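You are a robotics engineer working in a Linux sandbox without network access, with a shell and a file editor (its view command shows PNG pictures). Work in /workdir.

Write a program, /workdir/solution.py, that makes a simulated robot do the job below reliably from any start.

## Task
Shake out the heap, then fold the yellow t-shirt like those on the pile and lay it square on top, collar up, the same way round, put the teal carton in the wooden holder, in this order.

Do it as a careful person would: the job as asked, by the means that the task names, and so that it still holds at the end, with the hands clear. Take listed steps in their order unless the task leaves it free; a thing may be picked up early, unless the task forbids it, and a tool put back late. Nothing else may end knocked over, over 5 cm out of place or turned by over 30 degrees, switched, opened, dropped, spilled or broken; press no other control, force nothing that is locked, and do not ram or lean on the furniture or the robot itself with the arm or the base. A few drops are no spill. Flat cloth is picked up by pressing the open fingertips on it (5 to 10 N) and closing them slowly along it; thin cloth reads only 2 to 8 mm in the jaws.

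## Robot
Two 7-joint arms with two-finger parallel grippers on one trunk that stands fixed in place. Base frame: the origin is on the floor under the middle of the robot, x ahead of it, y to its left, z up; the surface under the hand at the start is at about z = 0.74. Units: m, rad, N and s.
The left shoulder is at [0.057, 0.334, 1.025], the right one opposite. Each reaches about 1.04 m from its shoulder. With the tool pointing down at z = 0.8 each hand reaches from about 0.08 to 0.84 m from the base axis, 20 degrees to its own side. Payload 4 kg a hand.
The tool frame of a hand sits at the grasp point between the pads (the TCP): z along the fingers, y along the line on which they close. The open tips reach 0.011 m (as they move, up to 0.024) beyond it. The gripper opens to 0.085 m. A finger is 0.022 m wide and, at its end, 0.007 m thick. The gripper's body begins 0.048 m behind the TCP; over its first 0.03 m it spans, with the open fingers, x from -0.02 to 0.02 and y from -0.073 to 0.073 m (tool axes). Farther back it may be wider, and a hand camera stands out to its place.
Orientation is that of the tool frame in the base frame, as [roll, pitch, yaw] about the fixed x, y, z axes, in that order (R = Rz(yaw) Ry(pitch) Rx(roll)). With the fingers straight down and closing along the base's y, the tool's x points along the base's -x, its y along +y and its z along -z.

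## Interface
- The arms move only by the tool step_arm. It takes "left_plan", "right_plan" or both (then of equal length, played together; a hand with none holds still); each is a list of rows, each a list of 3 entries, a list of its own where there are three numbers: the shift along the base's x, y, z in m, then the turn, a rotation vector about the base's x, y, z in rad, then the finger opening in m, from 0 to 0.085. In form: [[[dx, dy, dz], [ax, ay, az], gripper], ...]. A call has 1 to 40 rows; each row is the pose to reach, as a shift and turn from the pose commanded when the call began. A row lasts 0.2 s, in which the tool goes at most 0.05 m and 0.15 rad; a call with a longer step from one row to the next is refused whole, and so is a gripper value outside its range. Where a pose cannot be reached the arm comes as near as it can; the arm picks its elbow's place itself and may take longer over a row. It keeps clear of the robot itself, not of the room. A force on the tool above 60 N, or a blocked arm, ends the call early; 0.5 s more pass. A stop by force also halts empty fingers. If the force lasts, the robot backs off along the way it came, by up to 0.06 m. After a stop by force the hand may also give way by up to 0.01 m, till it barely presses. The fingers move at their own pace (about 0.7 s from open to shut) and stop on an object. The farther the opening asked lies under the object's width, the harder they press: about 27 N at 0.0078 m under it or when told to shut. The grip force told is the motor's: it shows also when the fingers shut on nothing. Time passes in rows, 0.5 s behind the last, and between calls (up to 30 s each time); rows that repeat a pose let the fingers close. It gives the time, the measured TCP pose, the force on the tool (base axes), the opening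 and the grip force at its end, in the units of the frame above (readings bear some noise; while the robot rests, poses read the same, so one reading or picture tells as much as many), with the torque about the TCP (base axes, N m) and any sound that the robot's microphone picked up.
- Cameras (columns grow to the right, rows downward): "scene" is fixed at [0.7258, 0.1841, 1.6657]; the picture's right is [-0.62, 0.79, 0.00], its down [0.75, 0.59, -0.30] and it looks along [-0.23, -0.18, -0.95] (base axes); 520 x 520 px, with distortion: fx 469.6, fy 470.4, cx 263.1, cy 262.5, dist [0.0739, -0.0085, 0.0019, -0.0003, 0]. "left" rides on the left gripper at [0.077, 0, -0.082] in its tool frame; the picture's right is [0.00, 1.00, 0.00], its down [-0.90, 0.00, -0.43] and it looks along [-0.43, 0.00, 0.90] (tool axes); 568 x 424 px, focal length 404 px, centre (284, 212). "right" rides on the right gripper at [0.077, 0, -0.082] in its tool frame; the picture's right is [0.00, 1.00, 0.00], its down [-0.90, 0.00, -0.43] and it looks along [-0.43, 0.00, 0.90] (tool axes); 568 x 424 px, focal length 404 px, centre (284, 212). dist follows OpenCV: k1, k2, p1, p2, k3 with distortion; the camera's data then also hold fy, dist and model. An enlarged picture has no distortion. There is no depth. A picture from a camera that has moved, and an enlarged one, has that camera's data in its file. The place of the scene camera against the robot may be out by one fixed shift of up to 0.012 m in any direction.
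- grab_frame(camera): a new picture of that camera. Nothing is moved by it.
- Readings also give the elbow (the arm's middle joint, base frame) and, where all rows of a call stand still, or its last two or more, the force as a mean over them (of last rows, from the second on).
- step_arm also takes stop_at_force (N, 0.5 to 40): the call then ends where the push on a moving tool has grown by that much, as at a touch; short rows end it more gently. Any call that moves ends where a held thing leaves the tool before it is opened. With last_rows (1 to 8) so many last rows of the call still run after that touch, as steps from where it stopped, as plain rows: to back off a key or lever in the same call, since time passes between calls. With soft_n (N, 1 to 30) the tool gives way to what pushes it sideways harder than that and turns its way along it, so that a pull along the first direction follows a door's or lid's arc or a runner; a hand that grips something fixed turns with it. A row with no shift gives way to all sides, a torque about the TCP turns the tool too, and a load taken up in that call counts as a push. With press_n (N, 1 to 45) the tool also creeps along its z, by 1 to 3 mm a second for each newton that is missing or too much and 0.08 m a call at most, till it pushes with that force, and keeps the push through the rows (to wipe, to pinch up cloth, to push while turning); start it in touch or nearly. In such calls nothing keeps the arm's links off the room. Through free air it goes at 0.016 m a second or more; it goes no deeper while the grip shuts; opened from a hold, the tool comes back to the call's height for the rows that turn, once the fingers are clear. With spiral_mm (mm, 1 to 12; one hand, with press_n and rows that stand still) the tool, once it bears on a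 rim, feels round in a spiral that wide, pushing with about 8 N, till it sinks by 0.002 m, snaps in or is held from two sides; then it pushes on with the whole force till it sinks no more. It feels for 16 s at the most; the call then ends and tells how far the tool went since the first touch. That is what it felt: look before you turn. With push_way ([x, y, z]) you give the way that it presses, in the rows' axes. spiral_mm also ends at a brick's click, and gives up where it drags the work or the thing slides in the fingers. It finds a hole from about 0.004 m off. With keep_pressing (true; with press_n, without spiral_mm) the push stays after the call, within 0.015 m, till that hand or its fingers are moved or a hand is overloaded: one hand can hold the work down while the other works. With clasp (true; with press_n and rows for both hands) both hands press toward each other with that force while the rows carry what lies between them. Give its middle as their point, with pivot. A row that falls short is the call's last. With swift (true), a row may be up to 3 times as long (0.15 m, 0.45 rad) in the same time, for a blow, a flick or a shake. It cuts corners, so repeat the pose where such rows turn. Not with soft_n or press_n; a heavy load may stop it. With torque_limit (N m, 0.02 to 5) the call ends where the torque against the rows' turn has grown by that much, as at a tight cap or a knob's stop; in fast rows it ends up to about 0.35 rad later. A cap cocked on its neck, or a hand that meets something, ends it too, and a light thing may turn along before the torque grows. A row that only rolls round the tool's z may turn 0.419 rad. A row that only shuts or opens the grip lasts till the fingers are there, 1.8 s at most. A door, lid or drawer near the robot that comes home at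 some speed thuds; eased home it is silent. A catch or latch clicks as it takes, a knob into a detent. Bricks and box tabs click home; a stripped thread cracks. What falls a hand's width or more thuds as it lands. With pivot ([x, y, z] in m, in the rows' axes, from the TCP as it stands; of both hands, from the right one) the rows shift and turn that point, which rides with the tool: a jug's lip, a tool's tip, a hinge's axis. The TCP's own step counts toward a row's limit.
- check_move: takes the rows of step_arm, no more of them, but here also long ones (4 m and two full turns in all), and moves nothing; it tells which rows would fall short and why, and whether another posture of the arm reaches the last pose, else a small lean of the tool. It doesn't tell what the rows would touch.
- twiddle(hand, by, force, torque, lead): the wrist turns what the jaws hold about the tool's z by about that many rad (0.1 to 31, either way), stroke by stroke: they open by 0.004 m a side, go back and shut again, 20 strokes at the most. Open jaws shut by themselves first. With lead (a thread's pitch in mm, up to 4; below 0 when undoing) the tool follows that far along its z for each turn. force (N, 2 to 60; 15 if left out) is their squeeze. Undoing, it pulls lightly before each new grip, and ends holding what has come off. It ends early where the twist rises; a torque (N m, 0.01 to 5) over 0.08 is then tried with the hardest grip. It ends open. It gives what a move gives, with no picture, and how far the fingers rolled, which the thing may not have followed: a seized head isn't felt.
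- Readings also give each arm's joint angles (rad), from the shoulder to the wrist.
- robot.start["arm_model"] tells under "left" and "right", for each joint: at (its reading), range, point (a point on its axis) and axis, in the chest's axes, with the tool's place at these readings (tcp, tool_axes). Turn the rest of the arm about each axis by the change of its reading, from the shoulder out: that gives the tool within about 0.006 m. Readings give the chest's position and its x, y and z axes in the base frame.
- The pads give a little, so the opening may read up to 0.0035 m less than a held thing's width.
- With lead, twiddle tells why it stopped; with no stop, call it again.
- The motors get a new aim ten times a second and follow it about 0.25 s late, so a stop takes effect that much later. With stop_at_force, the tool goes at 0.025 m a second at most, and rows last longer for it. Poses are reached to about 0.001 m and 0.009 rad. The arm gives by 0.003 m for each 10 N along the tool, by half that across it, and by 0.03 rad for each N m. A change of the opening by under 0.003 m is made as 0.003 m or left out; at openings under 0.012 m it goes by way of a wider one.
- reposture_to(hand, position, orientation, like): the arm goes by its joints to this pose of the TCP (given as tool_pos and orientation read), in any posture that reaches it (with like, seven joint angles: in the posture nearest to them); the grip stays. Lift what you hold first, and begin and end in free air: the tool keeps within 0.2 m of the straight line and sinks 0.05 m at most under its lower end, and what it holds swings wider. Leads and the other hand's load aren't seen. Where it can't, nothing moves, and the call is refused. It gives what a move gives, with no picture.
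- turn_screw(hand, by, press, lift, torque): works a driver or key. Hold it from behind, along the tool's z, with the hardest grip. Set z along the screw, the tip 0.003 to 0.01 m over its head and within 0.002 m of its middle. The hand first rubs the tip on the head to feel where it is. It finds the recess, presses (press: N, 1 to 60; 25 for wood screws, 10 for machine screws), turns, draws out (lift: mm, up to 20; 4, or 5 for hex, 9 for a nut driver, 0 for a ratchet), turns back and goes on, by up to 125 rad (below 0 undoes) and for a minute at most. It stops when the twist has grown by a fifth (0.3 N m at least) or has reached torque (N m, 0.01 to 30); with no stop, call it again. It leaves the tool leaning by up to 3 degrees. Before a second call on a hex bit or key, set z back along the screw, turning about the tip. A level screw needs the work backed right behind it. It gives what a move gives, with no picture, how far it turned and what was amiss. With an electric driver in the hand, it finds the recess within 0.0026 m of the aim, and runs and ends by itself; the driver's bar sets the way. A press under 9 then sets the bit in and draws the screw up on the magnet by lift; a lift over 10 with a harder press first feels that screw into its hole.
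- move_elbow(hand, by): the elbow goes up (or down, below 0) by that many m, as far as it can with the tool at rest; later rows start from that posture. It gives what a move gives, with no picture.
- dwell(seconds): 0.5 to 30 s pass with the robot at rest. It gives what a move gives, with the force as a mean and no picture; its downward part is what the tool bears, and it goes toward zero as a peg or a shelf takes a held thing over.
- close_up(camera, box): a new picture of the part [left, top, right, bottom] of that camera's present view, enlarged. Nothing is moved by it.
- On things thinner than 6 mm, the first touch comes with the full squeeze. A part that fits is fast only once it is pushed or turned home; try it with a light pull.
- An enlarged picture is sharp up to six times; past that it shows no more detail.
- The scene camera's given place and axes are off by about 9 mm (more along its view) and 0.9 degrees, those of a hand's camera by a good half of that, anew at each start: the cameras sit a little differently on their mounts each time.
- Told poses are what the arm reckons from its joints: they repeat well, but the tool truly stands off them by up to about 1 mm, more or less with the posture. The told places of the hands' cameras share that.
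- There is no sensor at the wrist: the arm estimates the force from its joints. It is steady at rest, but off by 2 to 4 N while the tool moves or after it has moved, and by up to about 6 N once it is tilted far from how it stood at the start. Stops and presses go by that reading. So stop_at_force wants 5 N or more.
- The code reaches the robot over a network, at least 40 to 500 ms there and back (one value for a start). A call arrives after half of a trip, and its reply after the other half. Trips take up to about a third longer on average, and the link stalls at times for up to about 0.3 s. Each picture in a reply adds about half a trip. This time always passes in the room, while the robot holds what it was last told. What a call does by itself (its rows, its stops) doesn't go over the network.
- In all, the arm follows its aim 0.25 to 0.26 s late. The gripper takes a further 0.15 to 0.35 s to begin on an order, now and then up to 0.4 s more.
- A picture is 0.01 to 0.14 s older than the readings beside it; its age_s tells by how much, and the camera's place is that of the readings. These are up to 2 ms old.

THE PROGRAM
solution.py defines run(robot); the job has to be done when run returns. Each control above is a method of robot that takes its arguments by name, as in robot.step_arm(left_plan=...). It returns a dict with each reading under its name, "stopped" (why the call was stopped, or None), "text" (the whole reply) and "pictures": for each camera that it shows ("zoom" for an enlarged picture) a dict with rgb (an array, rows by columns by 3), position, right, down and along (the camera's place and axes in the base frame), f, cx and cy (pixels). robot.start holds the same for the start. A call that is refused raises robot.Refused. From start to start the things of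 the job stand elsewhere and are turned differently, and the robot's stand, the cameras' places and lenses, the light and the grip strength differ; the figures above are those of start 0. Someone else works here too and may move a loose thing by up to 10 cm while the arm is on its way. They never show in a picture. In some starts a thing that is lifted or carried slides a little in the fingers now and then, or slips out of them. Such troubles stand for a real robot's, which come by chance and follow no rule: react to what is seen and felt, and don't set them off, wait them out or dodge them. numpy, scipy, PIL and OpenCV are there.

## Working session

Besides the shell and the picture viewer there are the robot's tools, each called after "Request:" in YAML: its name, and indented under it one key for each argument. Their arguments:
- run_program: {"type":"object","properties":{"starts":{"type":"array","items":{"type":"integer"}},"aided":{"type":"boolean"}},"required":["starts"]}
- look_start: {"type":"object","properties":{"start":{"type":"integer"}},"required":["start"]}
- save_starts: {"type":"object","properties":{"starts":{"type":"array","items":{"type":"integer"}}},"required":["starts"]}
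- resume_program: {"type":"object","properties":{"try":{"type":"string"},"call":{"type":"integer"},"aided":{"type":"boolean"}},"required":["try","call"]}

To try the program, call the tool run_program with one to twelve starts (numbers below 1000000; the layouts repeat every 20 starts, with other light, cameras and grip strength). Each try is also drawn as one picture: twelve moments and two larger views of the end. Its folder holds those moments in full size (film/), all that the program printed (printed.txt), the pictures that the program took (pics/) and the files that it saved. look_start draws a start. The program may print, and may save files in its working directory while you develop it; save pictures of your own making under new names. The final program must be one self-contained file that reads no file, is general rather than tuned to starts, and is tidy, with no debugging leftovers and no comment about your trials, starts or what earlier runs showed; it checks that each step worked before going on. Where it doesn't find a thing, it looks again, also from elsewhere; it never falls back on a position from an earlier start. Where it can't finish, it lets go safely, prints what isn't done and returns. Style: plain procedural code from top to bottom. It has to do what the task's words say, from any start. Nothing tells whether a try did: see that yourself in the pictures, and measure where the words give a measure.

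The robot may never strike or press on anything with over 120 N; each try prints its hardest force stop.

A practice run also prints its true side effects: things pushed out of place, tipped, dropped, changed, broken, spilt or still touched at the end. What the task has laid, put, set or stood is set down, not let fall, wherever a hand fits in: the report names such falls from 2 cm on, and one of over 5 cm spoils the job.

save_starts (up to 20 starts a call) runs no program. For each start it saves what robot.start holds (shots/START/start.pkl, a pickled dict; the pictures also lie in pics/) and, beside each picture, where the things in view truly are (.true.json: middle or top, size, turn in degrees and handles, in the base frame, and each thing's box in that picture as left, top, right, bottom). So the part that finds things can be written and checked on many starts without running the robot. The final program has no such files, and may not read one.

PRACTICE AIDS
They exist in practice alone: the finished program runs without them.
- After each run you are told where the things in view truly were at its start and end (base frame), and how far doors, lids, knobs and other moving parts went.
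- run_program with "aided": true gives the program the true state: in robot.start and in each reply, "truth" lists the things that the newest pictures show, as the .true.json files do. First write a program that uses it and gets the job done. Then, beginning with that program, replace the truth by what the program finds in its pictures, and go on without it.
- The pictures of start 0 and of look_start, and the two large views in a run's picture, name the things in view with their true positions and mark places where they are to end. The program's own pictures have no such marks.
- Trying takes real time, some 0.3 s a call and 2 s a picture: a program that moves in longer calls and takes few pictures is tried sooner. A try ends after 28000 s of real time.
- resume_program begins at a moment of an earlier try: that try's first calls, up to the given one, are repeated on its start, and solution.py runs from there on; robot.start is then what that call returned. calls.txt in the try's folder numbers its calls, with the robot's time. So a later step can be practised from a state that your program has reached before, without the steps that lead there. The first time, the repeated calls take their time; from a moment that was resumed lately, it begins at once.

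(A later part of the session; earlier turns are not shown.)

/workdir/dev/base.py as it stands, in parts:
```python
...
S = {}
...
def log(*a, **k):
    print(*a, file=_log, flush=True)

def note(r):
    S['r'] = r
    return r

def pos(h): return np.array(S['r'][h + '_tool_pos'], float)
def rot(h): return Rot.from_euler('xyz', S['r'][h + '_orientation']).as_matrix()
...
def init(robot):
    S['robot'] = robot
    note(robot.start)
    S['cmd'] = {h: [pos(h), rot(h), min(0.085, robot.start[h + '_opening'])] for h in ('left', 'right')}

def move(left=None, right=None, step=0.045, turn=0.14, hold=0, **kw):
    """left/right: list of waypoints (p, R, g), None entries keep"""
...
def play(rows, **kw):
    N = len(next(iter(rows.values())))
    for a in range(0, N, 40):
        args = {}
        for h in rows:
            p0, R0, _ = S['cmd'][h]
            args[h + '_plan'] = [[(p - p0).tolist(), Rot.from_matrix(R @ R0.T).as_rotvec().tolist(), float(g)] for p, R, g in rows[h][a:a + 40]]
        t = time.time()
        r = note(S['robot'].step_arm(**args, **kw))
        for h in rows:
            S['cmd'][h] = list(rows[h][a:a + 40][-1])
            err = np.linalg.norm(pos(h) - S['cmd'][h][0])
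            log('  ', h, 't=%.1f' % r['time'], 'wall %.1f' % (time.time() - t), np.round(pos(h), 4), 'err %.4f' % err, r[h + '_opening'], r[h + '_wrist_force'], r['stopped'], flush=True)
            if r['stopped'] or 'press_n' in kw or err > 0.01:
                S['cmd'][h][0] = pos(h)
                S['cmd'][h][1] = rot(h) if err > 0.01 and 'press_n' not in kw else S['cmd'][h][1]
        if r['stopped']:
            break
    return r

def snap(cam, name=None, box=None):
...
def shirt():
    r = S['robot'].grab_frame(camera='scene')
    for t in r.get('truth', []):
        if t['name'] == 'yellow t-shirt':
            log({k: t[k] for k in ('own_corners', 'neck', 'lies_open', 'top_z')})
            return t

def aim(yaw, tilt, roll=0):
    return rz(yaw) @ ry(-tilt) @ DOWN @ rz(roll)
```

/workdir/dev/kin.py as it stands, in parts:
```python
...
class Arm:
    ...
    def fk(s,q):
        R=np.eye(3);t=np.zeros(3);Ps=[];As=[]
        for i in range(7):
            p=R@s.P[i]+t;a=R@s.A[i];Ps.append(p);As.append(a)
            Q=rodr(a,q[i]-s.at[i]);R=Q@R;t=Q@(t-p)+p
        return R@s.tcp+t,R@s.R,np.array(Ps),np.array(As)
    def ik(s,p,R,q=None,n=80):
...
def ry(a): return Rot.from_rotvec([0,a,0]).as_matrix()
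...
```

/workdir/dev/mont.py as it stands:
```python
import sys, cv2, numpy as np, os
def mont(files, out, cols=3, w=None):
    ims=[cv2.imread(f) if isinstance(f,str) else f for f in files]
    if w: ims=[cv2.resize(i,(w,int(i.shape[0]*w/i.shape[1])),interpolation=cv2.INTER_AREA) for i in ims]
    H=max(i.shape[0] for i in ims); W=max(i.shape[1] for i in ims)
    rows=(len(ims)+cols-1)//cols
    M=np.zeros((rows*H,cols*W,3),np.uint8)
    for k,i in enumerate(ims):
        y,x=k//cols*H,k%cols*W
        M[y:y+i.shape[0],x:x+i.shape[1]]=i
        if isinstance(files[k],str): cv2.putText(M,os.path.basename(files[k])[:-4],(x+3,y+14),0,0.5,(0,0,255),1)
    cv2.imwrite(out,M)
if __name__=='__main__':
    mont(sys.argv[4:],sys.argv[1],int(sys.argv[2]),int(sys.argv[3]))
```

View /workdir/view/m.jpg

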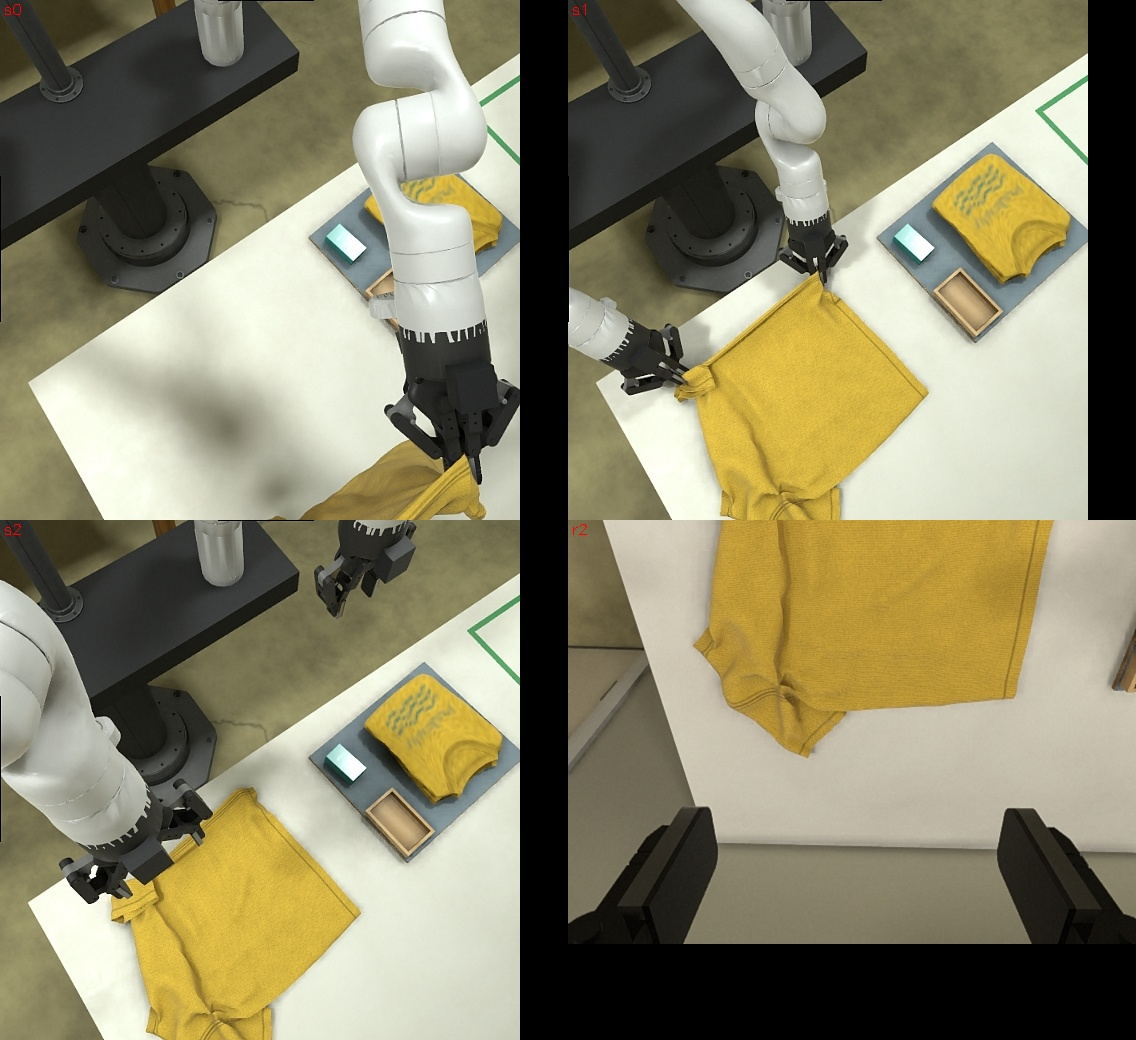

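```bash
cd /workdir; cat runs/005_start15/calls.txt | tail -4; cat >> dev/base.py <<'EOF'

TABLE = 0.74
def project(pic, P):
    d = P - pic['position']
    z = d @ pic['along']
    x, y = d @ pic['right'] / z, d @ pic['down'] / z
    if 'dist' in pic:
        k1, k2, p1, p2, k3 = pic['dist']
        r2 = x * x + y * y
        k = 1 + k1 * r2 + k2 * r2 * r2 + k3 * r2 ** 3
        x, y = x * k + 2 * p1 * x * y + p2 * (r2 + 2 * x * x), y * k + p1 * (r2 + 2 * y * y) + 2 * p2 * x * y
    return pic['cx'] + pic['f'] * x, pic['cy'] + pic.get('fy', pic['f']) * y

def ortho(pic, z=0.742, x0=0.4, x1=1.1, y0=-0.45, y1=0.3, res=0.001):
    X, Y = np.meshgrid(np.arange(x1, x0, -res), np.arange(y1, y0, -res), indexing='ij')
    u, v = project(pic, np.stack([X, Y, np.full_like(X, z)], -1))
    return cv2.remap(pic['rgb'], u.astype(np.float32), v.astype(np.float32), cv2.INTER_LINEAR)

def save_ortho(name, pic, z=0.742, x0=0.4, x1=1.1, y0=-0.45, y1=0.3):
    im = ortho(pic, z, x0, x1, y0, y1)[:, :, ::-1].copy()
    for x in np.arange(np.ceil(x0 * 10) / 10, x1 + .001, 0.1):
        for y in np.arange(np.ceil(y0 * 10) / 10, y1 + .001, 0.1):
            c = (int(round((y1 - y) * 1000)), int(round((x1 - x) * 1000)))
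            cv2.drawMarker(im, c, (255, 0, 0), cv2.MARKER_CROSS, 7)
            if abs(x - 0.5) < .01 or abs(y) < .01: cv2.putText(im, '%.1f,%.1f' % (x, y), (c[0] + 3, c[1] - 3), 0, 0.35, (255, 0, 0))
    cv2.imwrite(name + '.png', im)

def look(name):
    move(left=([0.45, 0.35, 1.08], aim(0, 0), 0.085), right=([0.53, -0.08, 1.17], aim(0, 0.05), 0.085), step=0.1, turn=0.3, swift=True, hold=1)
    p = snap('right', name); save_ortho(name + '_o', p); shirt()

def tipz(R, g):
    return (0.024 - 0.013 * (g / 0.085) ** 2) * -R[2, 2] + 0.011 * abs(R[2, 0])

def pinch(g=0.04, press=7, **hands):
    move(**{h: [(np.r_[p[:2], TABLE] - R[:, 2] * 0.09, R, g)] for h, (p, R) in hands.items()}, step=0.1, turn=0.3, swift=True, hold=1)
    move(**{h: (np.r_[np.array(p[:2]) - 0.02 * R[:2, 2], TABLE + tipz(R, g) + 0.004], R, g) for h, (p, R) in hands.items()}, step=0.03)
    move(**{h: (None, None, None) for h in hands}, hold=3, press_n=press)
    move(**{h: [(None, None, o) for o in np.linspace(g, 0, 6)[1:]] for h in hands}, press_n=press)
EOF
cat > dev/e5.py <<'EOF'
def run(robot):
    init(robot)
    log(robot.start.keys())
    r = note(robot.reposture_to(hand='right', position=[0.5, -0.2, 1.05], orientation=[np.pi, 0, np.pi], like=[-0.405, 0.571, -1.061, 1.503, 0.503, 1.363, 2.449]))
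    log(r['text']); init2 = S['cmd'].update(right=[pos('right'), rot('right'), 0.085])
    look('a')
    pinch(right=([0.525, 0.075], aim(1.0, 0.3)), left=([0.778, 0.098], aim(0.0, 0.4)))
    snap('left', 'pl'); snap('right', 'pr'); snap('scene', 'ps')
    def both(x, z, tilt, w=0.27, yc=-0.07):
        return dict(left=([x, yc + w / 2, z], aim(-0.0, tilt), None), right=([x, yc - w / 2, z], aim(0.0, tilt), None))
    move(right=([0.56, 0.0, 0.95], aim(0.7, 0.5), None), left=([0.78, 0.1, 0.95], aim(0, 0.6), None))
    move(**both(0.75, 1.2, 1.0))
    snap('scene', 's0')
    move(**both(0.88, 1.17, 1.1))
    move(**both(0.78, 1.0, 0.9), step=0.04)
    move(**both(0.52, 0.775, 0.5), step=0.04)
    snap('scene', 's1')
    move(left=(None, None, 0.04), right=(None, None, 0.04))
    move(left=([0.47, 0.07, 0.85], None, None), right=([0.47, -0.21, 0.85], None, None))
    look('b'); snap('scene', 's2')
EOF
cat dev/base.py dev/e5.py > solution.py
```

```text
30 54.8 s step_arm
31 55.0 s grab_frame
32 55.3 s grab_frame
33 55.6 s grab_frame
```

Request:
resume_program:
  try: "005_start15"
  call: 33
  aided: true

```text
start 15: the program ran to its end; ended at 102 s after 24 calls; force stops 0; side effects: none; picture: runs/006_start15/film.png
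truly, at the start (base frame, m): yellow t-shirt middle [0.678, 0.071, 0.775], its own corners (two of the hem, then the upper outer ends) [[0.722, 0.063, 0.741], [0.672, 0.044, 0.742], [0.562, 0.061, 0.741], [0.718, 0.128, 0.741]], the middle of its top edge [0.649, 0.071, 0.796], 18% lying open; teal carton middle [0.574, 0.262, 0.763], turned -81.0 degrees; wooden holder top [0.719, 0.274, 0.753], turned -85.0 degrees; folded yellow t-shirt middle [0.63, 0.43, 0.78], turned -84.0 degrees; pile board middle [0.639, 0.39, 0.753], turned -85.0 degrees; folded yellow t-shirt middle [0.642, 0.438, 0.759], turned -86.0 degrees
truly, at the end (base frame, m): yellow t-shirt middle [0.711, -0.063, 0.747], its own corners (two of the hem, then the upper outer ends) [[0.499, -0.179, 0.747], [0.531, 0.073, 0.741], [0.823, 0.134, 0.741], [0.848, -0.207, 0.759]], the middle of its top edge [0.877, -0.049, 0.742], 82% lying open; teal carton middle [0.574, 0.262, 0.763], turned -81.0 degrees; wooden holder top [0.719, 0.274, 0.753], turned -85.0 degrees; folded yellow t-shirt middle [0.63, 0.43, 0.78], turned -84.0 degrees; folded yellow t-shirt middle [0.642, 0.438, 0.759], turned -86.0 degrees; pile board middle [0.639, 0.39, 0.753], turned -85.0 degrees
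```

```bash
cd /workdir; d=$(ls -d runs/* | tail -1); grep -v "^left_\|^right_\|^chest\|snap" $d/log.txt | cut -c1-300; cd $d; python3 ../../dev/mont.py ../../view/m.jpg 3 600 a_o.png pl.png pr.png s1.png b_o.png s2.png
```

```text
dict_keys(['stopped', 'text', 'time', 'left_tool_pos', 'left_orientation', 'left_wrist_force', 'left_wrist_torque', 'left_opening', 'left_gripper_force', 'left_joint angles', 'left_elbow', 'right_tool_pos', 'right_orientation', 'right_wrist_force', 'right_wrist_torque', 'right_opening', 'right_gripp
time: 67.2
   left t=68.8 wall 1.4 [0.4501 0.3493 1.0803] err 0.0008 0.0853 [0.0, 0.5, -0.2] None
   right t=68.8 wall 1.4 [ 0.5301 -0.0801  1.1705] err 0.0005 0.0853 [0.8, -2.1, 0.3] None
{'own_corners': [[0.51, 0.094, 0.749], [0.795, 0.116, 0.742], [0.902, -0.166, 0.743], [0.559, -0.233, 0.741]], 'neck': [0.713, -0.245, 0.742], 'lies_open': 0.79, 'top_z': 0.775}
   left t=71.7 wall 1.3 [0.743  0.0973 0.8229] err 0.0007 0.0403 [-0.4, -0.9, 1.1] None
   right t=71.7 wall 1.3 [0.5109 0.0528 0.8266] err 0.0007 0.0403 [-0.3, -1.5, 2.0] None
   left t=73.2 wall 2.4 [0.7709 0.0974 0.7677] err 0.0009 0.0403 [-0.2, -1.7, 0.6] None
   right t=73.2 wall 2.4 [0.5219 0.0698 0.7678] err 0.0004 0.0403 [0.3, 0.6, 1.0] None
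   left t=74.7 wall 5.0 [0.7734 0.0972 0.7666] err 0.0035 0.0403 [-0.6, -0.7, 5.9] None
   right t=74.7 wall 5.0 [0.5234 0.0715 0.7664] err 0.0024 0.0403 [0.3, -3.4, 5.8] None
   left t=82.7 wall 32.2 [0.7742 0.0951 0.7683] err 0.0028 0.0031 [0.0, -2.2, 7.5] None
   right t=82.7 wall 32.2 [0.525  0.071  0.7679] err 0.0022 0.0059 [2.7, -2.5, 7.2] None
   left t=86.0 wall 11.1 [0.7782 0.1025 0.9433] err 0.0074 0.0031 [-0.5, -1.8, 0.0] None
   right t=86.0 wall 11.1 [5.572e-01 1.000e-04 9.454e-01] err 0.0054 0.0056 [1.3, 0.1, 0.2] None
   left t=88.5 wall 13.3 [0.7472 0.0613 1.1944] err 0.0073 0.0037 [1.3, -8.1, 0.8] None
   right t=88.5 wall 13.3 [ 0.7462 -0.199   1.1971] err 0.0077 0.0071 [1.8, 6.4, -1.1] None
   left t=90.0 wall 4.6 [0.8764 0.0604 1.1664] err 0.0069 0.0037 [-0.7, -8.9, 1.4] None
   right t=90.0 wall 4.6 [ 0.8759 -0.1984  1.1676] err 0.0081 0.0071 [0.5, 5.7, -0.5] None
   left t=91.7 wall 6.1 [0.7776 0.0608 0.9968] err 0.0058 0.0037 [-0.6, -6.8, 1.5] None
   right t=91.7 wall 6.1 [ 0.7762 -0.1992  0.9969] err 0.0076 0.0071 [0.9, 6.8, -1.1] None
   left t=94.2 wall 9.1 [0.5198 0.0622 0.7713] err 0.0046 0.0037 [2.1, -6.9, 1.7] None
   right t=94.2 wall 9.1 [ 0.5181 -0.2008  0.7723] err 0.0053 0.0068 [1.3, 5.3, 0.1] None
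   left t=96.4 wall 10.5 [0.5197 0.0621 0.7717] err 0.0044 0.0403 [0.1, -0.4, 0.1] None
   right t=96.4 wall 10.5 [ 0.5176 -0.2011  0.772 ] err 0.0055 0.0403 [0.7, -1.0, 2.1] None
   left t=98.4 wall 5.1 [0.4685 0.0727 0.8432] err 0.0075 0.0403 [-0.7, -1.5, 0.3] None
   right t=98.4 wall 5.1 [ 0.4679 -0.2102  0.8455] err 0.0050 0.0403 [2.1, 0.2, 0.6] None
   left t=101.5 wall 2.4 [0.4486 0.3527 1.0729] err 0.0077 0.0853 [-0.4, 0.7, 0.5] None
   right t=101.5 wall 2.4 [ 0.5277 -0.0794  1.1657] err 0.0049 0.0853 [1.5, 1.2, 1.2] None
{'own_corners': [[0.499, -0.179, 0.747], [0.531, 0.073, 0.741], [0.823, 0.134, 0.741], [0.848, -0.207, 0.759]], 'neck': [0.877, -0.049, 0.742], 'lies_open': 0.82, 'top_z': 0.779}
```

View /workdir/view/m.jpg

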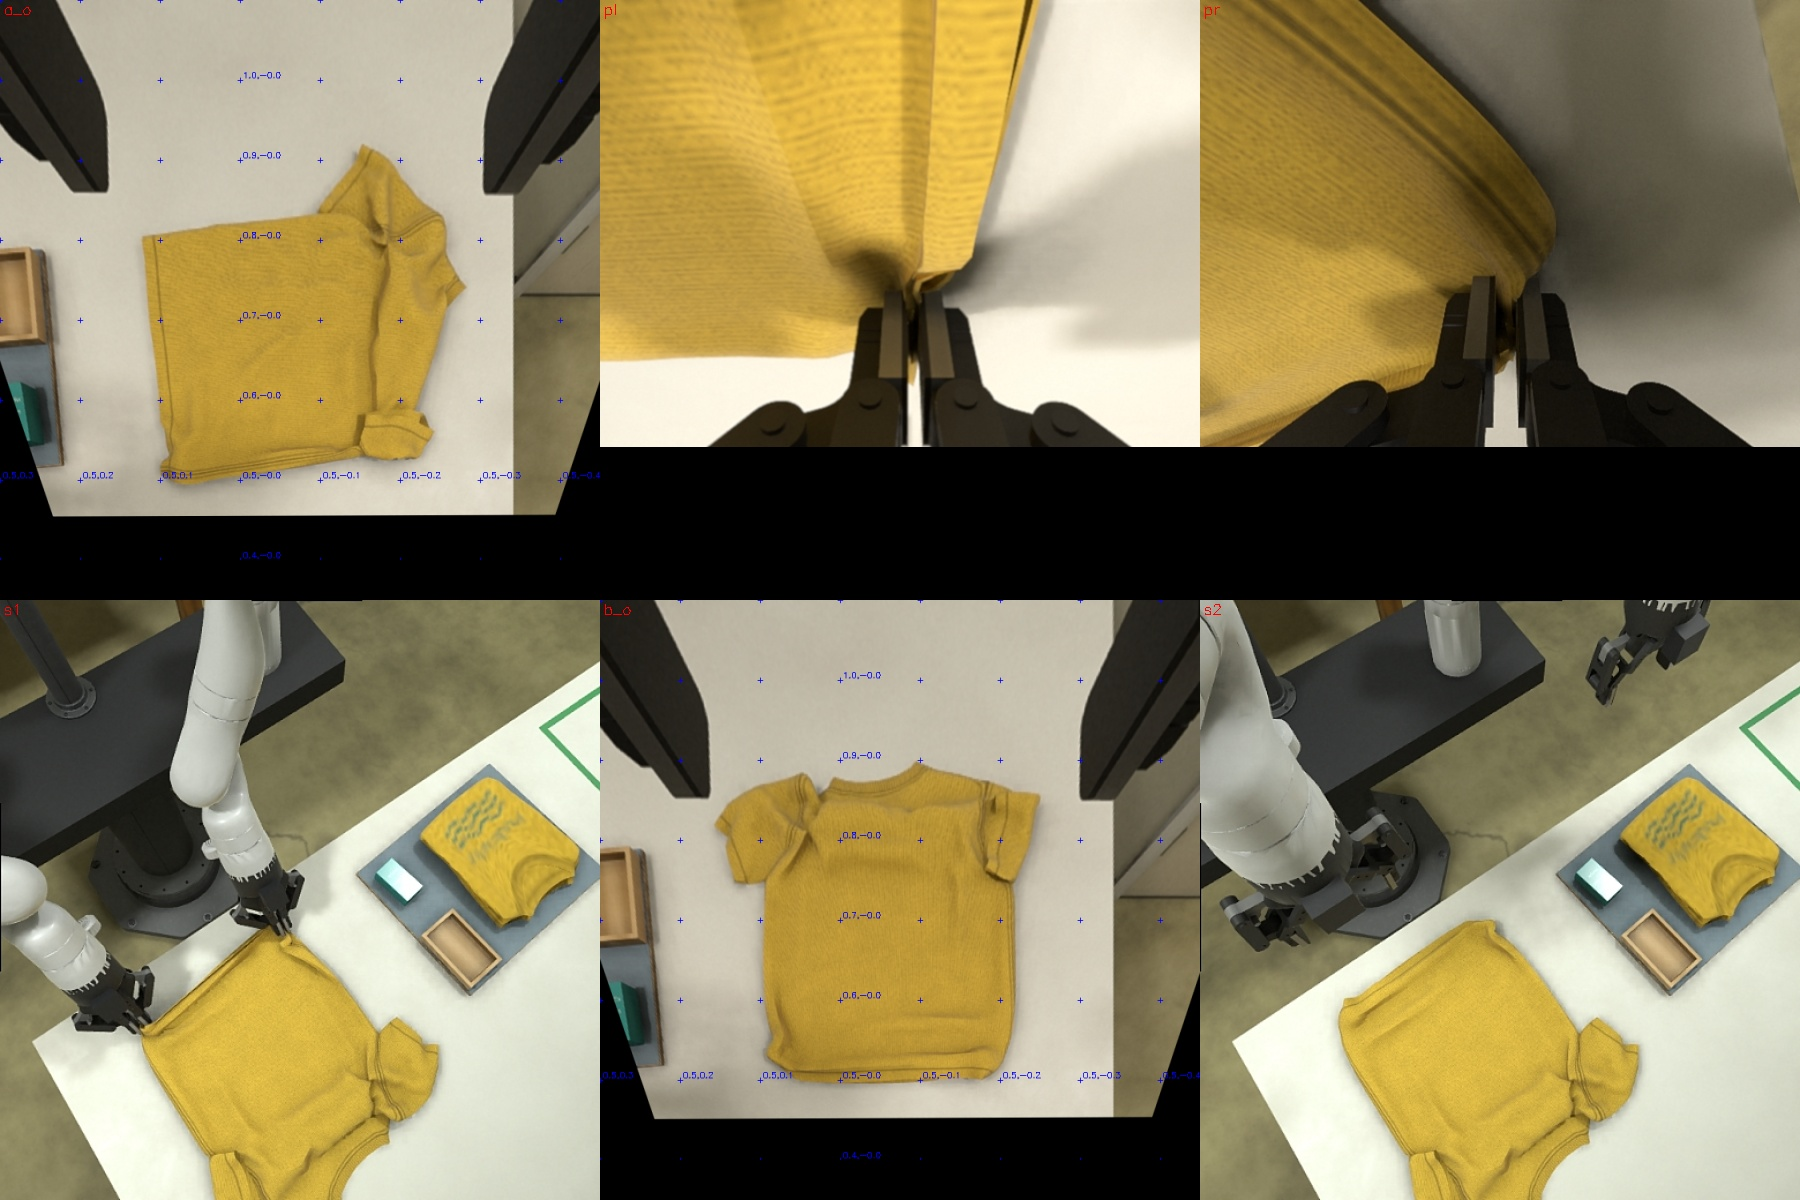

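```bash
cd /workdir; python3 - <<'EOF'
s=open('dev/base.py').read()
s=s.replace("""            if r['stopped'] or 'press_n' in kw or err > 0.01:
                S['cmd'][h][0] = pos(h)
                S['cmd'][h][1] = rot(h) if err > 0.01 and 'press_n' not in kw else S['cmd'][h][1]
""","""            if r['stopped'] or 'press_n' in kw or err > 0.002:
                S['cmd'][h][0] = pos(h)
                S['cmd'][h][1] = rot(h)
""")
s=s.replace("def pinch(g=0.04, press=7, **hands):","def pinch(g=0.04, press=7, n=2, **hands):").replace("np.linspace(g, 0, 6)","np.linspace(g, 0, n + 1)")
s=s.replace("    move(**{h: (None, None, None) for h in hands}, hold=3, press_n=press)\n    move(**{h: [(None, None, o) for o in np.linspace(g, 0, n + 1)[1:]]","    move(**{h: [(None, None, g)] * 3 + [(None, None, o) for o in np.linspace(g, 0, n + 1)[1:]]")
open('dev/base.py','w').write(s)
EOF
cat > dev/e6.py <<'EOF'
def run(robot):
    init(robot)
    pinch(g=0.035, n=1, right=([0.842, -0.228], aim(0.0, 0.5)), left=([0.815, 0.128], aim(-0.3, 0.5)))
    snap('left', 'pl'); snap('right', 'pr')
    def both(x, z, tilt, w=0.39, yc=-0.07):
        return dict(left=([x, yc + w / 2, z], aim(-0.0, tilt), None), right=([x, yc - w / 2, z], aim(0.0, tilt), None))
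    move(**both(0.8, 0.95, 0.7, 0.36))
    move(**both(0.85, 1.17, 1.0))
    snap('scene', 's0')
    move(**both(0.9, 1.13, 1.1))
    move(**both(0.8, 1.0, 0.9), step=0.04)
    move(**both(0.53, 0.775, 0.5), step=0.04)
    snap('scene', 's1')
    move(left=(None, None, 0.04), right=(None, None, 0.04))
    move(left=([0.48, 0.13, 0.85], None, None), right=([0.48, -0.27, 0.85], None, None))
    look('b'); snap('scene', 's2')
EOF
cat dev/base.py dev/e6.py > solution.py; tail -1 runs/006_start15/calls.txt
```

```text
57 102.3 s grab_frame
```

Request:
resume_program:
  try: "006_start15"
  call: 57
  aided: true

```text
start 15: the program ran to its end; ended at 129 s after 18 calls; force stops 0; side effects: none; picture: runs/007_start15/film.png
truly, at the start (base frame, m): yellow t-shirt middle [0.678, 0.071, 0.775], its own corners (two of the hem, then the upper outer ends) [[0.722, 0.063, 0.741], [0.672, 0.044, 0.742], [0.562, 0.061, 0.741], [0.718, 0.128, 0.741]], the middle of its top edge [0.649, 0.071, 0.796], 18% lying open; teal carton middle [0.574, 0.262, 0.763], turned -81.0 degrees; wooden holder top [0.719, 0.274, 0.753], turned -85.0 degrees; folded yellow t-shirt middle [0.63, 0.43, 0.78], turned -84.0 degrees; pile board middle [0.639, 0.39, 0.753], turned -85.0 degrees; folded yellow t-shirt middle [0.642, 0.438, 0.759], turned -86.0 degrees
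truly, at the end (base frame, m): yellow t-shirt middle [0.726, -0.258, 0.757], its own corners (two of the hem, then the upper outer ends) [[0.787, -0.315, 0.744], [0.686, -0.198, 0.742], [0.916, -0.284, 0.747], [0.51, -0.248, 0.759]], the middle of its top edge [0.691, -0.346, 0.742], 38% lying open; teal carton middle [0.574, 0.262, 0.763], turned -81.0 degrees; wooden holder top [0.719, 0.274, 0.753], turned -85.0 degrees; folded yellow t-shirt middle [0.63, 0.43, 0.78], turned -84.0 degrees; folded yellow t-shirt middle [0.642, 0.438, 0.759], turned -86.0 degrees; pile board middle [0.639, 0.39, 0.753], turned -85.0 degrees
```

```bash
cd /workdir; d=$(ls -d runs/* | tail -1); grep -v "^left_\|^right_\|^chest\|snap" $d/log.txt | cut -c1-300; cd $d; python3 ../../dev/mont.py ../../view/m.jpg 2 600 pl.png pr.png s1.png b_o.png
```

```text
   left t=102.6 wall 1.3 [0.7737 0.1409 0.8191] err 0.0002 0.0353 [-0.2, -0.8, -0.7] None
   right t=102.6 wall 1.3 [ 0.799  -0.2263  0.8191] err 0.0017 0.0347 [0.7, 0.4, 1.3] None
   left t=104.7 wall 4.0 [0.8058 0.1314 0.7685] err 0.0006 0.0353 [0.6, -1.6, 0.0] None
   right t=104.7 wall 4.0 [ 0.8332 -0.2267  0.7692] err 0.0017 0.0347 [-0.6, 0.9, 0.1] None
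   left t=111.0 wall 19.5 [0.8099 0.1286 0.7664] err 0.0050 0.0 [-1.3, -1.2, 7.4] None
   right t=111.0 wall 19.5 [ 0.8375 -0.2255  0.7692] err 0.0057 0.0047 [-1.3, 0.9, 8.3] None
   left t=113.3 wall 5.8 [0.7999 0.1114 0.9452] err 0.0050 0.0 [0.2, -1.2, 0.6] None
   right t=113.3 wall 5.8 [ 0.7984 -0.2516  0.9421] err 0.0082 0.004 [1.3, -3.1, -0.2] None
   left t=115.2 wall 5.4 [0.8499 0.1247 1.169 ] err 0.0010 0.0 [-0.1, -2.7, -1.0] None
   right t=115.2 wall 5.4 [ 0.8506 -0.2648  1.1705] err 0.0008 0.004 [1.4, -0.5, 0.7] None
   left t=116.6 wall 2.9 [0.8992 0.1238 1.1309] err 0.0017 0.0 [-0.9, -0.7, 0.5] None
   right t=116.6 wall 2.9 [ 0.9001 -0.265   1.1307] err 0.0007 0.004 [3.5, -0.1, 0.5] None
   left t=118.4 wall 5.1 [0.8    0.1258 0.9991] err 0.0012 0.0 [-0.1, -1.7, 0.8] None
   right t=118.4 wall 5.1 [ 0.8002 -0.2658  1.0008] err 0.0011 0.004 [2.6, 0.2, 0.2] None
   left t=121.0 wall 8.3 [0.5297 0.1247 0.774 ] err 0.0011 0.0 [-0.1, -0.9, 1.6] None
   right t=121.0 wall 8.3 [ 0.5304 -0.2649  0.7759] err 0.0010 0.004 [0.5, 0.6, 2.2] None
   left t=122.8 wall 5.1 [0.5301 0.1249 0.7739] err 0.0011 0.04 [-0.1, -0.9, 1.3] None
   right t=122.8 wall 5.1 [ 0.5299 -0.2653  0.7757] err 0.0008 0.04 [0.2, -0.2, -0.6] None
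   left t=124.2 wall 3.4 [0.4798 0.1297 0.8494] err 0.0007 0.04 [0.0, -0.5, -0.2] None
   right t=124.2 wall 3.4 [ 0.4801 -0.2702  0.8502] err 0.0003 0.04 [2.3, -1.2, 2.0] None
   left t=127.6 wall 1.5 [0.4504 0.35   1.0792] err 0.0009 0.0853 [0.1, 1.5, -0.1] None
   right t=127.6 wall 1.5 [ 0.5306 -0.0802  1.1702] err 0.0007 0.0853 [0.7, -1.2, 0.9] None
{'own_corners': [[0.787, -0.315, 0.744], [0.686, -0.198, 0.742], [0.916, -0.284, 0.747], [0.51, -0.248, 0.759]], 'neck': [0.691, -0.346, 0.742], 'lies_open': 0.38, 'top_z': 0.785}
```

View /workdir/view/m.jpg

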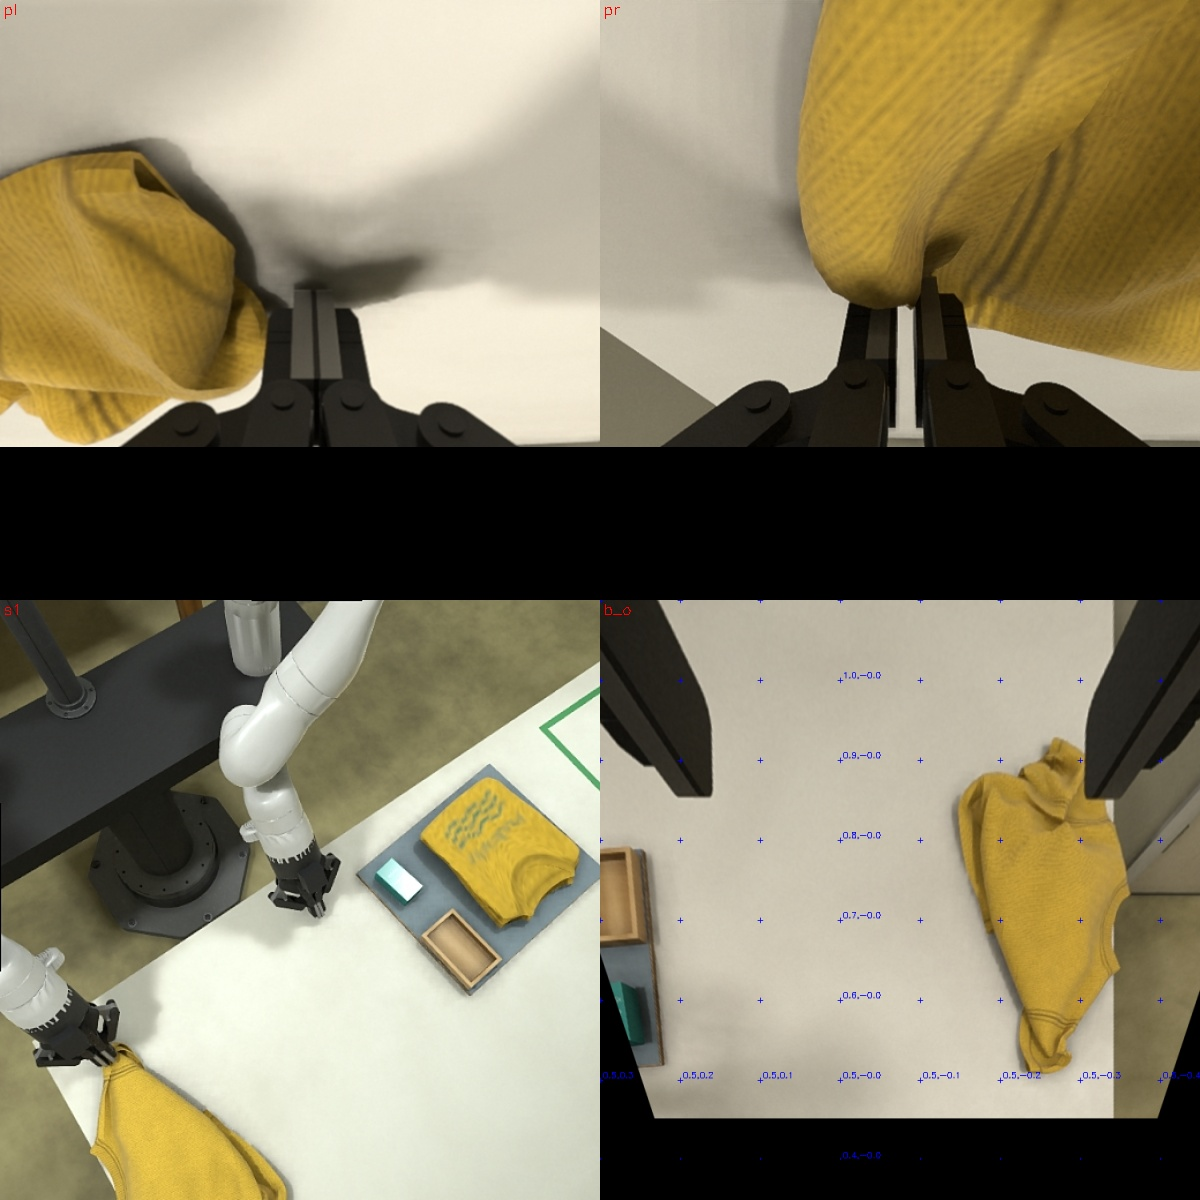

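```bash
cd /workdir; cat > dev/kin2.py <<'EOF'
from kin import *
FWD=np.diag([1.,-1,-1])
for h,sg in (('left',1),('right',-1)):
    a=Arm(h)
    q=np.array([0.2*sg*(1 if h=='left' else -1),0.5,0,1.4,0,1.2,0.])
    for p,R in (([0.5,0.25*sg,1.05],ry(-0.2)@FWD),([0.62,-0.08,1.2],ry(-0.45)@FWD)):
        qq,e=a.ik(np.array(p),R,q); print(h,p,np.round(qq,2),e, np.round(a.fk(qq)[2][[1,3,5]],3).tolist())
    x,R,P,A=a.fk(np.zeros(7)); print(np.round(P,3),np.round(x,3))
EOF
cd dev; python3 kin2.py
```

```text
left [0.5, 0.25, 1.05] [ 0.24  0.2   0.05  1.64  0.03  1.11 -0.21] 9.62414826907936e-06 [[0.061, 0.335, 1.025], [0.143, 0.315, 1.437], [0.439, 0.25, 1.353]]
left [0.62, -0.08, 1.2] [ 0.77  0.89  0.24  0.03  0.09  1.84 -0.61] 0.007136981043417658 [[0.064, 0.334, 1.025], [0.3, 0.105, 1.287], [0.479, -0.074, 1.474]]
[[0.06  0.33  0.896]
 [0.06  0.335 1.025]
 [0.06  0.342 1.235]
 [0.06  0.335 1.446]
 [0.06  0.329 1.654]
 [0.06  0.329 1.76 ]
 [0.06  0.329 1.927]] [0.06  0.329 2.069]
right [0.5, -0.25, 1.05] [ 0.24  0.2   0.05  1.64  0.03  1.11 -0.21] 9.638520522443809e-06 [[0.061, -0.335, 1.025], [0.143, -0.315, 1.437], [0.439, -0.25, 1.353]]
right [0.62, -0.08, 1.2] [ 0.56  0.46  0.07  0.86  0.19  1.42 -0.5 ] 0.00045626005396630565 [[0.063, -0.335, 1.025], [0.222, -0.235, 1.401], [0.485, -0.08, 1.478]]
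[[ 0.06  -0.33   0.896]
 [ 0.06  -0.335  1.025]
 [ 0.06  -0.342  1.235]
 [ 0.06  -0.335  1.445]
 [ 0.06  -0.329  1.654]
 [ 0.06  -0.329  1.76 ]
 [ 0.06  -0.329  1.927]] [ 0.06  -0.329  2.069]
```

```bash
cd /workdir; cat > dev/base.py <<'EOF'
import numpy as np, cv2, time, pickle
from scipy.spatial.transform import Rotation as Rot

S = {}
TABLE = 0.74
SIDE = {'left': 1, 'right': -1}
HOME = [0.24, 0.2, 0.05, 1.64, 0.03, 1.11, -0.21]
_log = open('log.txt', 'w')
def log(*a, **k):
    print(*a, file=_log, flush=True)

def note(r):
    S['r'] = r
    return r

def pos(h): return np.array(S['r'][h + '_tool_pos'], float)
def rot(h): return Rot.from_euler('xyz', S['r'][h + '_orientation']).as_matrix()
def opening(h): return S['r'][h + '_opening']
def rz(a): return Rot.from_rotvec([0, 0, a]).as_matrix()
def ry(a): return Rot.from_rotvec([0, a, 0]).as_matrix()
def rx(a): return Rot.from_rotvec([a, 0, 0]).as_matrix()
def aim(yaw, tilt, roll=0): return rz(yaw) @ ry(-tilt) @ np.diag([1., -1, -1]) @ rz(roll)

def init(robot):
    S['robot'] = robot
    note(robot.start)
    S['cmd'] = {h: [pos(h), rot(h), min(0.085, opening(h)) if opening(h) > 0.02 else 0.0] for h in SIDE}

def home(h):
    R = aim(0, 0.2)
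    r = note(S['robot'].reposture_to(hand=h, position=[0.5, 0.25 * SIDE[h], 1.05], orientation=Rot.from_matrix(R).as_euler('xyz').tolist(), like=HOME))
    S['cmd'][h][:2] = pos(h), rot(h)
    log('home', h, r['time'], r[h + '_joint angles'])

def reach(h, p, R):
    w = np.array(p) - 0.309 * R[:, 2] - [0.06, 0.334 * SIDE[h], 1.025]
    d = np.linalg.norm(w)
    if not 0.27 < d < 0.715: return False
    rise = np.arcsin(w[2] / d) - np.arccos((d * d + 0.314 ** 2 - 0.421 ** 2) / (2 * d * 0.314))
    fore = np.r_[np.cos(rise) * w[:2] / np.linalg.norm(w[:2]), np.sin(rise)]
    return fore @ R[:, 2] > np.cos(1.95)

def lean(h, p, yaw, least=0.0):
    for t in np.arange(least, 1.6, 0.05):
        if reach(h, p, aim(yaw, t)): return aim(yaw, t)
    raise ValueError('unreachable %s %s %s' % (h, p, yaw))

def move(left=None, right=None, step=0.045, turn=0.14, hold=0, **kw):
    plans = {h: w for h, w in (('left', left), ('right', right)) if w is not None}
    plans = {h: ([w] if isinstance(w, tuple) else w) for h, w in plans.items()}
    n = max(len(w) for w in plans.values())
    cur = {h: list(S['cmd'][h]) for h in plans}
    rows = {h: [] for h in plans}
    for i in range(n):
        tg = {}
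        k = 1
        for h, w in plans.items():
            p, R, g = w[min(i, len(w) - 1)]
            p = cur[h][0] if p is None else np.array(p, float)
            R = cur[h][1] if R is None else R
            g = cur[h][2] if g is None else g
            rv = Rot.from_matrix(R @ cur[h][1].T).as_rotvec()
            k = max(k, int(np.ceil(np.linalg.norm(p - cur[h][0]) / step)), int(np.ceil(np.linalg.norm(rv) / turn)))
            tg[h] = (p, R, g, rv)
        for h in plans:
            p, R, g, rv = tg[h]
            for j in range(1, k + 1):
                rows[h].append((cur[h][0] + (p - cur[h][0]) * j / k, Rot.from_rotvec(rv * j / k).as_matrix() @ cur[h][1], g))
            cur[h] = [p, R, g]
    for h in plans:
        rows[h] += [rows[h][-1]] * hold
    return play(rows, **kw)

def play(rows, **kw):
    N = len(next(iter(rows.values())))
    for a in range(0, N, 40):
        args = {}
        for h in rows:
            p0, R0, _ = S['cmd'][h]
            args[h + '_plan'] = [[(p - p0).tolist(), Rot.from_matrix(R @ R0.T).as_rotvec().tolist(), float(g)] for p, R, g in rows[h][a:a + 40]]
        t = time.time()
        r = note(S['robot'].step_arm(**args, **kw))
        for h in rows:
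            S['cmd'][h] = list(rows[h][a:a + 40][-1])
            err = np.linalg.norm(pos(h) - S['cmd'][h][0])
            log(' ', h[0], 't=%.1f' % r['time'], 'w%.0f' % (time.time() - t), np.round(pos(h), 4), 'e%.3f' % err, r[h + '_opening'], r[h + '_wrist_force'], r['stopped'] or '')
            if 'press_n' in kw:
                S['cmd'][h][0] = pos(h) - 0.0003 * kw['press_n'] * np.array([0, 0, 1])
            elif r['stopped'] or err > 0.003:
                S['cmd'][h][:2] = pos(h), rot(h)
        if r['stopped']:
            break
    return r

def snap(cam, name=None, box=None):
    if box is None:
        r = S['robot'].grab_frame(camera=cam); p = r['pictures'][cam]
    else:
        r = S['robot'].close_up(camera=cam, box=box); p = r['pictures']['zoom']
    if name:
        cv2.imwrite(name + '.png', p['rgb'][:, :, ::-1])
        pickle.dump((p, r.get('truth')), open(name + '.pkl', 'wb'))
    for t in r.get('truth') or []:
        if t['name'] == 'yellow t-shirt': S['truth'] = t
    return p

def shirt():
    snap('scene')
    log({k: S['truth'][k] for k in ('own_corners', 'neck', 'lies_open', 'top_z')})
    return S['truth']

def project(pic, P):
    d = P - pic['position']
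    z = d @ pic['along']
    x, y = d @ pic['right'] / z, d @ pic['down'] / z
    if 'dist' in pic:
        k1, k2, p1, p2, k3 = pic['dist']
        r2 = x * x + y * y
        k = 1 + k1 * r2 + k2 * r2 * r2 + k3 * r2 ** 3
        x, y = x * k + 2 * p1 * x * y + p2 * (r2 + 2 * x * x), y * k + p1 * (r2 + 2 * y * y) + 2 * p2 * x * y
    return pic['cx'] + pic['f'] * x, pic['cy'] + pic.get('fy', pic['f']) * y

def ortho(pic, z=0.742, x0=0.4, x1=1.1, y0=-0.45, y1=0.3, res=0.001):
    X, Y = np.meshgrid(np.arange(x1, x0, -res), np.arange(y1, y0, -res), indexing='ij')
    u, v = project(pic, np.stack([X, Y, np.full_like(X, z)], -1))
    return cv2.remap(pic['rgb'], u.astype(np.float32), v.astype(np.float32), cv2.INTER_LINEAR)

def save_ortho(name, pic, z=0.742, x0=0.42, x1=1.02, y0=-0.38, y1=0.22):
    im = ortho(pic, z, x0, x1, y0, y1)[:, :, ::-1].copy()
    for x in np.arange(np.ceil(x0 * 10) / 10, x1 + .001, 0.1):
        for y in np.arange(np.ceil(y0 * 10) / 10, y1 + .001, 0.1):
            c = (int(round((y1 - y) * 1000)), int(round((x1 - x) * 1000)))
            cv2.drawMarker(im, c, (255, 0, 0), cv2.MARKER_CROSS, 7)
            if abs(x - 0.5) < .01 or abs(y) < .01: cv2.putText(im, '%.1f,%.1f' % (x, y), (c[0] + 3, c[1] - 3), 0, 0.35, (255, 0, 0))
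    cv2.imwrite(name + '.png', im)

def look(name):
    move(left=([0.45, 0.33, 1.05], aim(0, 0.2), 0.085), right=([0.53, -0.08, 1.3], aim(0, 0.55), 0.085), step=0.1, turn=0.3, swift=True, hold=1)
    p = snap('right', name); save_ortho(name + '_o', p)
    if 'truth' in S: log({k: S['truth'][k] for k in ('own_corners', 'neck', 'lies_open', 'top_z')})
    return p

def tip(R, g):
    """offset from TCP to the lowest edge of the finger tips"""
    return R @ [-0.011 * np.clip(R[2, 0] * 8, -1, 1), 0, 0.024 - 0.013 * (g / 0.085) ** 2]

def pinch(g=0.04, press=7, n=1, name=None, **hands):
    at = {h: np.r_[p[:2], TABLE] - tip(R, g) for h, (p, R) in hands.items()}
    move(**{h: [(at[h] + [0, 0, 0.07], R, g)] for h, (p, R) in hands.items()}, step=0.1, turn=0.3, swift=True, hold=1)
    move(**{h: (at[h] + [0, 0, 0.002], R, g) for h, (p, R) in hands.items()}, step=0.035)
    if name:
        for h in hands: snap(h, name + '_0' + h[0])
    if press:
        move(**{h: [(None, None, g)] + [(None, None, o) for o in np.linspace(g, 0, n + 1)[1:]] for h in hands}, press_n=press, push_way=[0, 0, -1])
    else:
        move(**{h: (at[h] + [0, 0, 0.001], R, 0) for h, (p, R) in hands.items()}, hold=1)
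    if name:
        for h in hands: snap(h, name + '_1' + h[0])
EOF
cat > dev/e6.py <<'EOF'
def run(robot):
    init(robot)
    home('right'); home('left')
    look('a')
    pinch(g=0.05, name='p', right=([0.835, -0.222], aim(0.0, 0.5)), left=([0.815, 0.115], aim(-0.3, 0.5)))
    def both(x, z, tilt, w=0.38, yc=-0.07):
        return dict(left=([x, yc + w / 2, z], aim(-0.0, tilt), None), right=([x, yc - w / 2, z], aim(0.0, tilt), None))
    move(**both(0.8, 0.95, 0.7, 0.35))
    move(**both(0.85, 1.17, 1.0))
    snap('scene', 's0')
    move(**both(0.9, 1.13, 1.1))
    move(**both(0.8, 1.0, 0.9), step=0.04)
    move(**both(0.53, 0.775, 0.5), step=0.04)
    snap('scene', 's1')
    move(left=(None, None, 0.04), right=(None, None, 0.04))
    move(left=([0.48, 0.13, 0.85], None, None), right=([0.48, -0.27, 0.85], None, None))
    look('b'); snap('scene', 's2')
EOF
cat dev/base.py dev/e6.py > solution.py; cat > dev/last.sh <<'EOF'
#!/bin/bash
# usage: last.sh cols width files...
cd /workdir; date; d=$(ls -d runs/* | tail -1); echo $d; tail -1 $d/calls.txt; cut -c1-250 $d/log.txt | tail -${N:-40}; tail -5 $d/printed.txt; cd $d; c=$1; w=$2; shift; shift; python3 ../../dev/mont.py ../../view/m.jpg $c $w $(for f in "$@"; do [ -f $f.png ] && echo $f.png; done)
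EOF
chmod +x dev/last.sh
```

```text
(no output)
```

Request:
resume_program:
  try: "006_start15"
  call: 57
  aided: true

```text
start 15: the program ran to its end; ended at 147 s after 23 calls; force stops 0; side effects: none; picture: runs/008_start15/film.png
truly, at the start (base frame, m): yellow t-shirt middle [0.678, 0.071, 0.775], its own corners (two of the hem, then the upper outer ends) [[0.722, 0.063, 0.741], [0.672, 0.044, 0.742], [0.562, 0.061, 0.741], [0.718, 0.128, 0.741]], the middle of its top edge [0.649, 0.071, 0.796], 18% lying open; teal carton middle [0.574, 0.262, 0.763], turned -81.0 degrees; wooden holder top [0.719, 0.274, 0.753], turned -85.0 degrees; folded yellow t-shirt middle [0.63, 0.43, 0.78], turned -84.0 degrees; pile board middle [0.639, 0.39, 0.753], turned -85.0 degrees; folded yellow t-shirt middle [0.642, 0.438, 0.759], turned -86.0 degrees
truly, at the end (base frame, m): yellow t-shirt middle [0.634, -0.088, 0.747], its own corners (two of the hem, then the upper outer ends) [[0.864, -0.188, 0.742], [0.806, 0.1, 0.747], [0.532, 0.091, 0.745], [0.526, -0.233, 0.741]], the middle of its top edge [0.592, -0.123, 0.747], 73% lying open; teal carton middle [0.574, 0.262, 0.763], turned -81.0 degrees; wooden holder top [0.719, 0.274, 0.753], turned -85.0 degrees; folded yellow t-shirt middle [0.63, 0.43, 0.78], turned -84.0 degrees; folded yellow t-shirt middle [0.642, 0.438, 0.759], turned -86.0 degrees; pile board middle [0.639, 0.39, 0.753], turned -85.0 degrees
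```

```bash
/workdir/dev/last.sh 4 450 a_o p_0l p_1l p_0r p_1r s1 b_o
```

```text
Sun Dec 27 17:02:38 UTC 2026
runs/008_start15
80 146.9 s grab_frame
home right 107.8 [0.197, 0.201, -0.003, 1.639, 0.044, 1.105, -0.218]
home left 116.4 [0.199, 0.202, -0.007, 1.637, 0.047, 1.11, -0.222]
  l t=118.2 w1 [0.4494 0.3299 1.0497] e0.001 0.0849 [-0.3, -0.7, 1.1] 
  r t=118.2 w1 [ 0.5292 -0.0799  1.3003] e0.001 0.0853 [-0.1, 0.1, 0.7] 
{'own_corners': [[0.508, -0.169, 0.76], [0.506, 0.058, 0.742], [0.809, 0.092, 0.741], [0.831, -0.216, 0.757]], 'neck': [0.866, -0.059, 0.742], 'lies_open': 0.75, 'top_z': 0.778}
  l t=121.6 w1 [0.8155 0.1156 0.8329] e0.001 0.0499 [0.0, -0.3, 1.8] 
  r t=121.6 w1 [ 0.8347 -0.2204  0.8322] e0.002 0.0505 [0.4, 0.2, 0.3] 
  l t=122.9 w3 [0.8161 0.1154 0.7672] e0.003 0.0499 [0.1, -1.2, 3.9] 
  r t=122.9 w3 [ 0.8352 -0.2198  0.7655] e0.002 0.0505 [-0.3, -0.7, 2.9] 
  l t=129.3 w24 [0.817  0.1135 0.7696] e0.006 0.0025 [-0.7, -2.2, 6.5] 
  r t=129.3 w24 [ 0.8356 -0.219   0.7681] e0.005 0.0031 [0.6, 1.5, 7.7] 
  l t=132.3 w11 [0.7987 0.1068 0.9454] e0.005 0.0025 [-0.6, -1.9, 0.3] 
  r t=132.3 w11 [ 0.7996 -0.2472  0.9451] e0.005 0.0031 [0.8, 0.3, -0.3] 
  l t=134.2 w7 [0.8494 0.119  1.1699] e0.001 0.0025 [-0.5, -4.5, -0.4] 
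  r t=134.2 w7 [ 0.8497 -0.2586  1.1698] e0.001 0.0031 [1.4, 4.2, 0.8] 
  l t=135.5 w4 [0.8994 0.1198 1.13  ] e0.001 0.0025 [-1.1, -3.5, 0.5] 
  r t=135.5 w4 [ 0.9    -0.2597  1.1311] e0.001 0.0031 [1.4, 1.4, 0.7] 
  l t=137.2 w7 [0.7985 0.1189 0.999 ] e0.002 0.0025 [0.2, -3.4, 0.9] 
  r t=137.2 w7 [ 0.7998 -0.2592  1.0006] e0.001 0.0031 [1.1, 3.2, 0.1] 
  l t=139.7 w11 [0.5293 0.1197 0.7748] e0.001 0.0025 [-0.2, -3.8, 0.5] 
  r t=139.7 w11 [ 0.5296 -0.2596  0.7754] e0.001 0.0031 [2.2, 1.3, 0.2] 
  l t=141.4 w6 [0.5297 0.1199 0.7747] e0.000 0.0403 [-1.0, -1.5, 0.2] 
  r t=141.4 w6 [ 0.5298 -0.2601  0.7752] e0.000 0.04 [0.5, -0.4, 0.9] 
  l t=142.7 w3 [0.4788 0.1299 0.8493] e0.001 0.0403 [-0.6, -0.4, -0.3] 
  r t=142.7 w3 [ 0.4793 -0.2698  0.8508] e0.001 0.04 [2.5, -1.3, -0.2] 
  l t=146.4 w2 [0.4503 0.3286 1.0493] e0.002 0.0853 [-0.1, 0.0, -0.7] 
  r t=146.4 w2 [ 0.5304 -0.0798  1.3001] e0.000 0.0853 [1.5, 0.0, 0.9] 
{'own_corners': [[0.864, -0.188, 0.742], [0.806, 0.1, 0.747], [0.532, 0.091, 0.745], [0.526, -0.233, 0.741]], 'neck': [0.592, -0.123, 0.747], 'lies_open': 0.73, 'top_z': 0.773}
```

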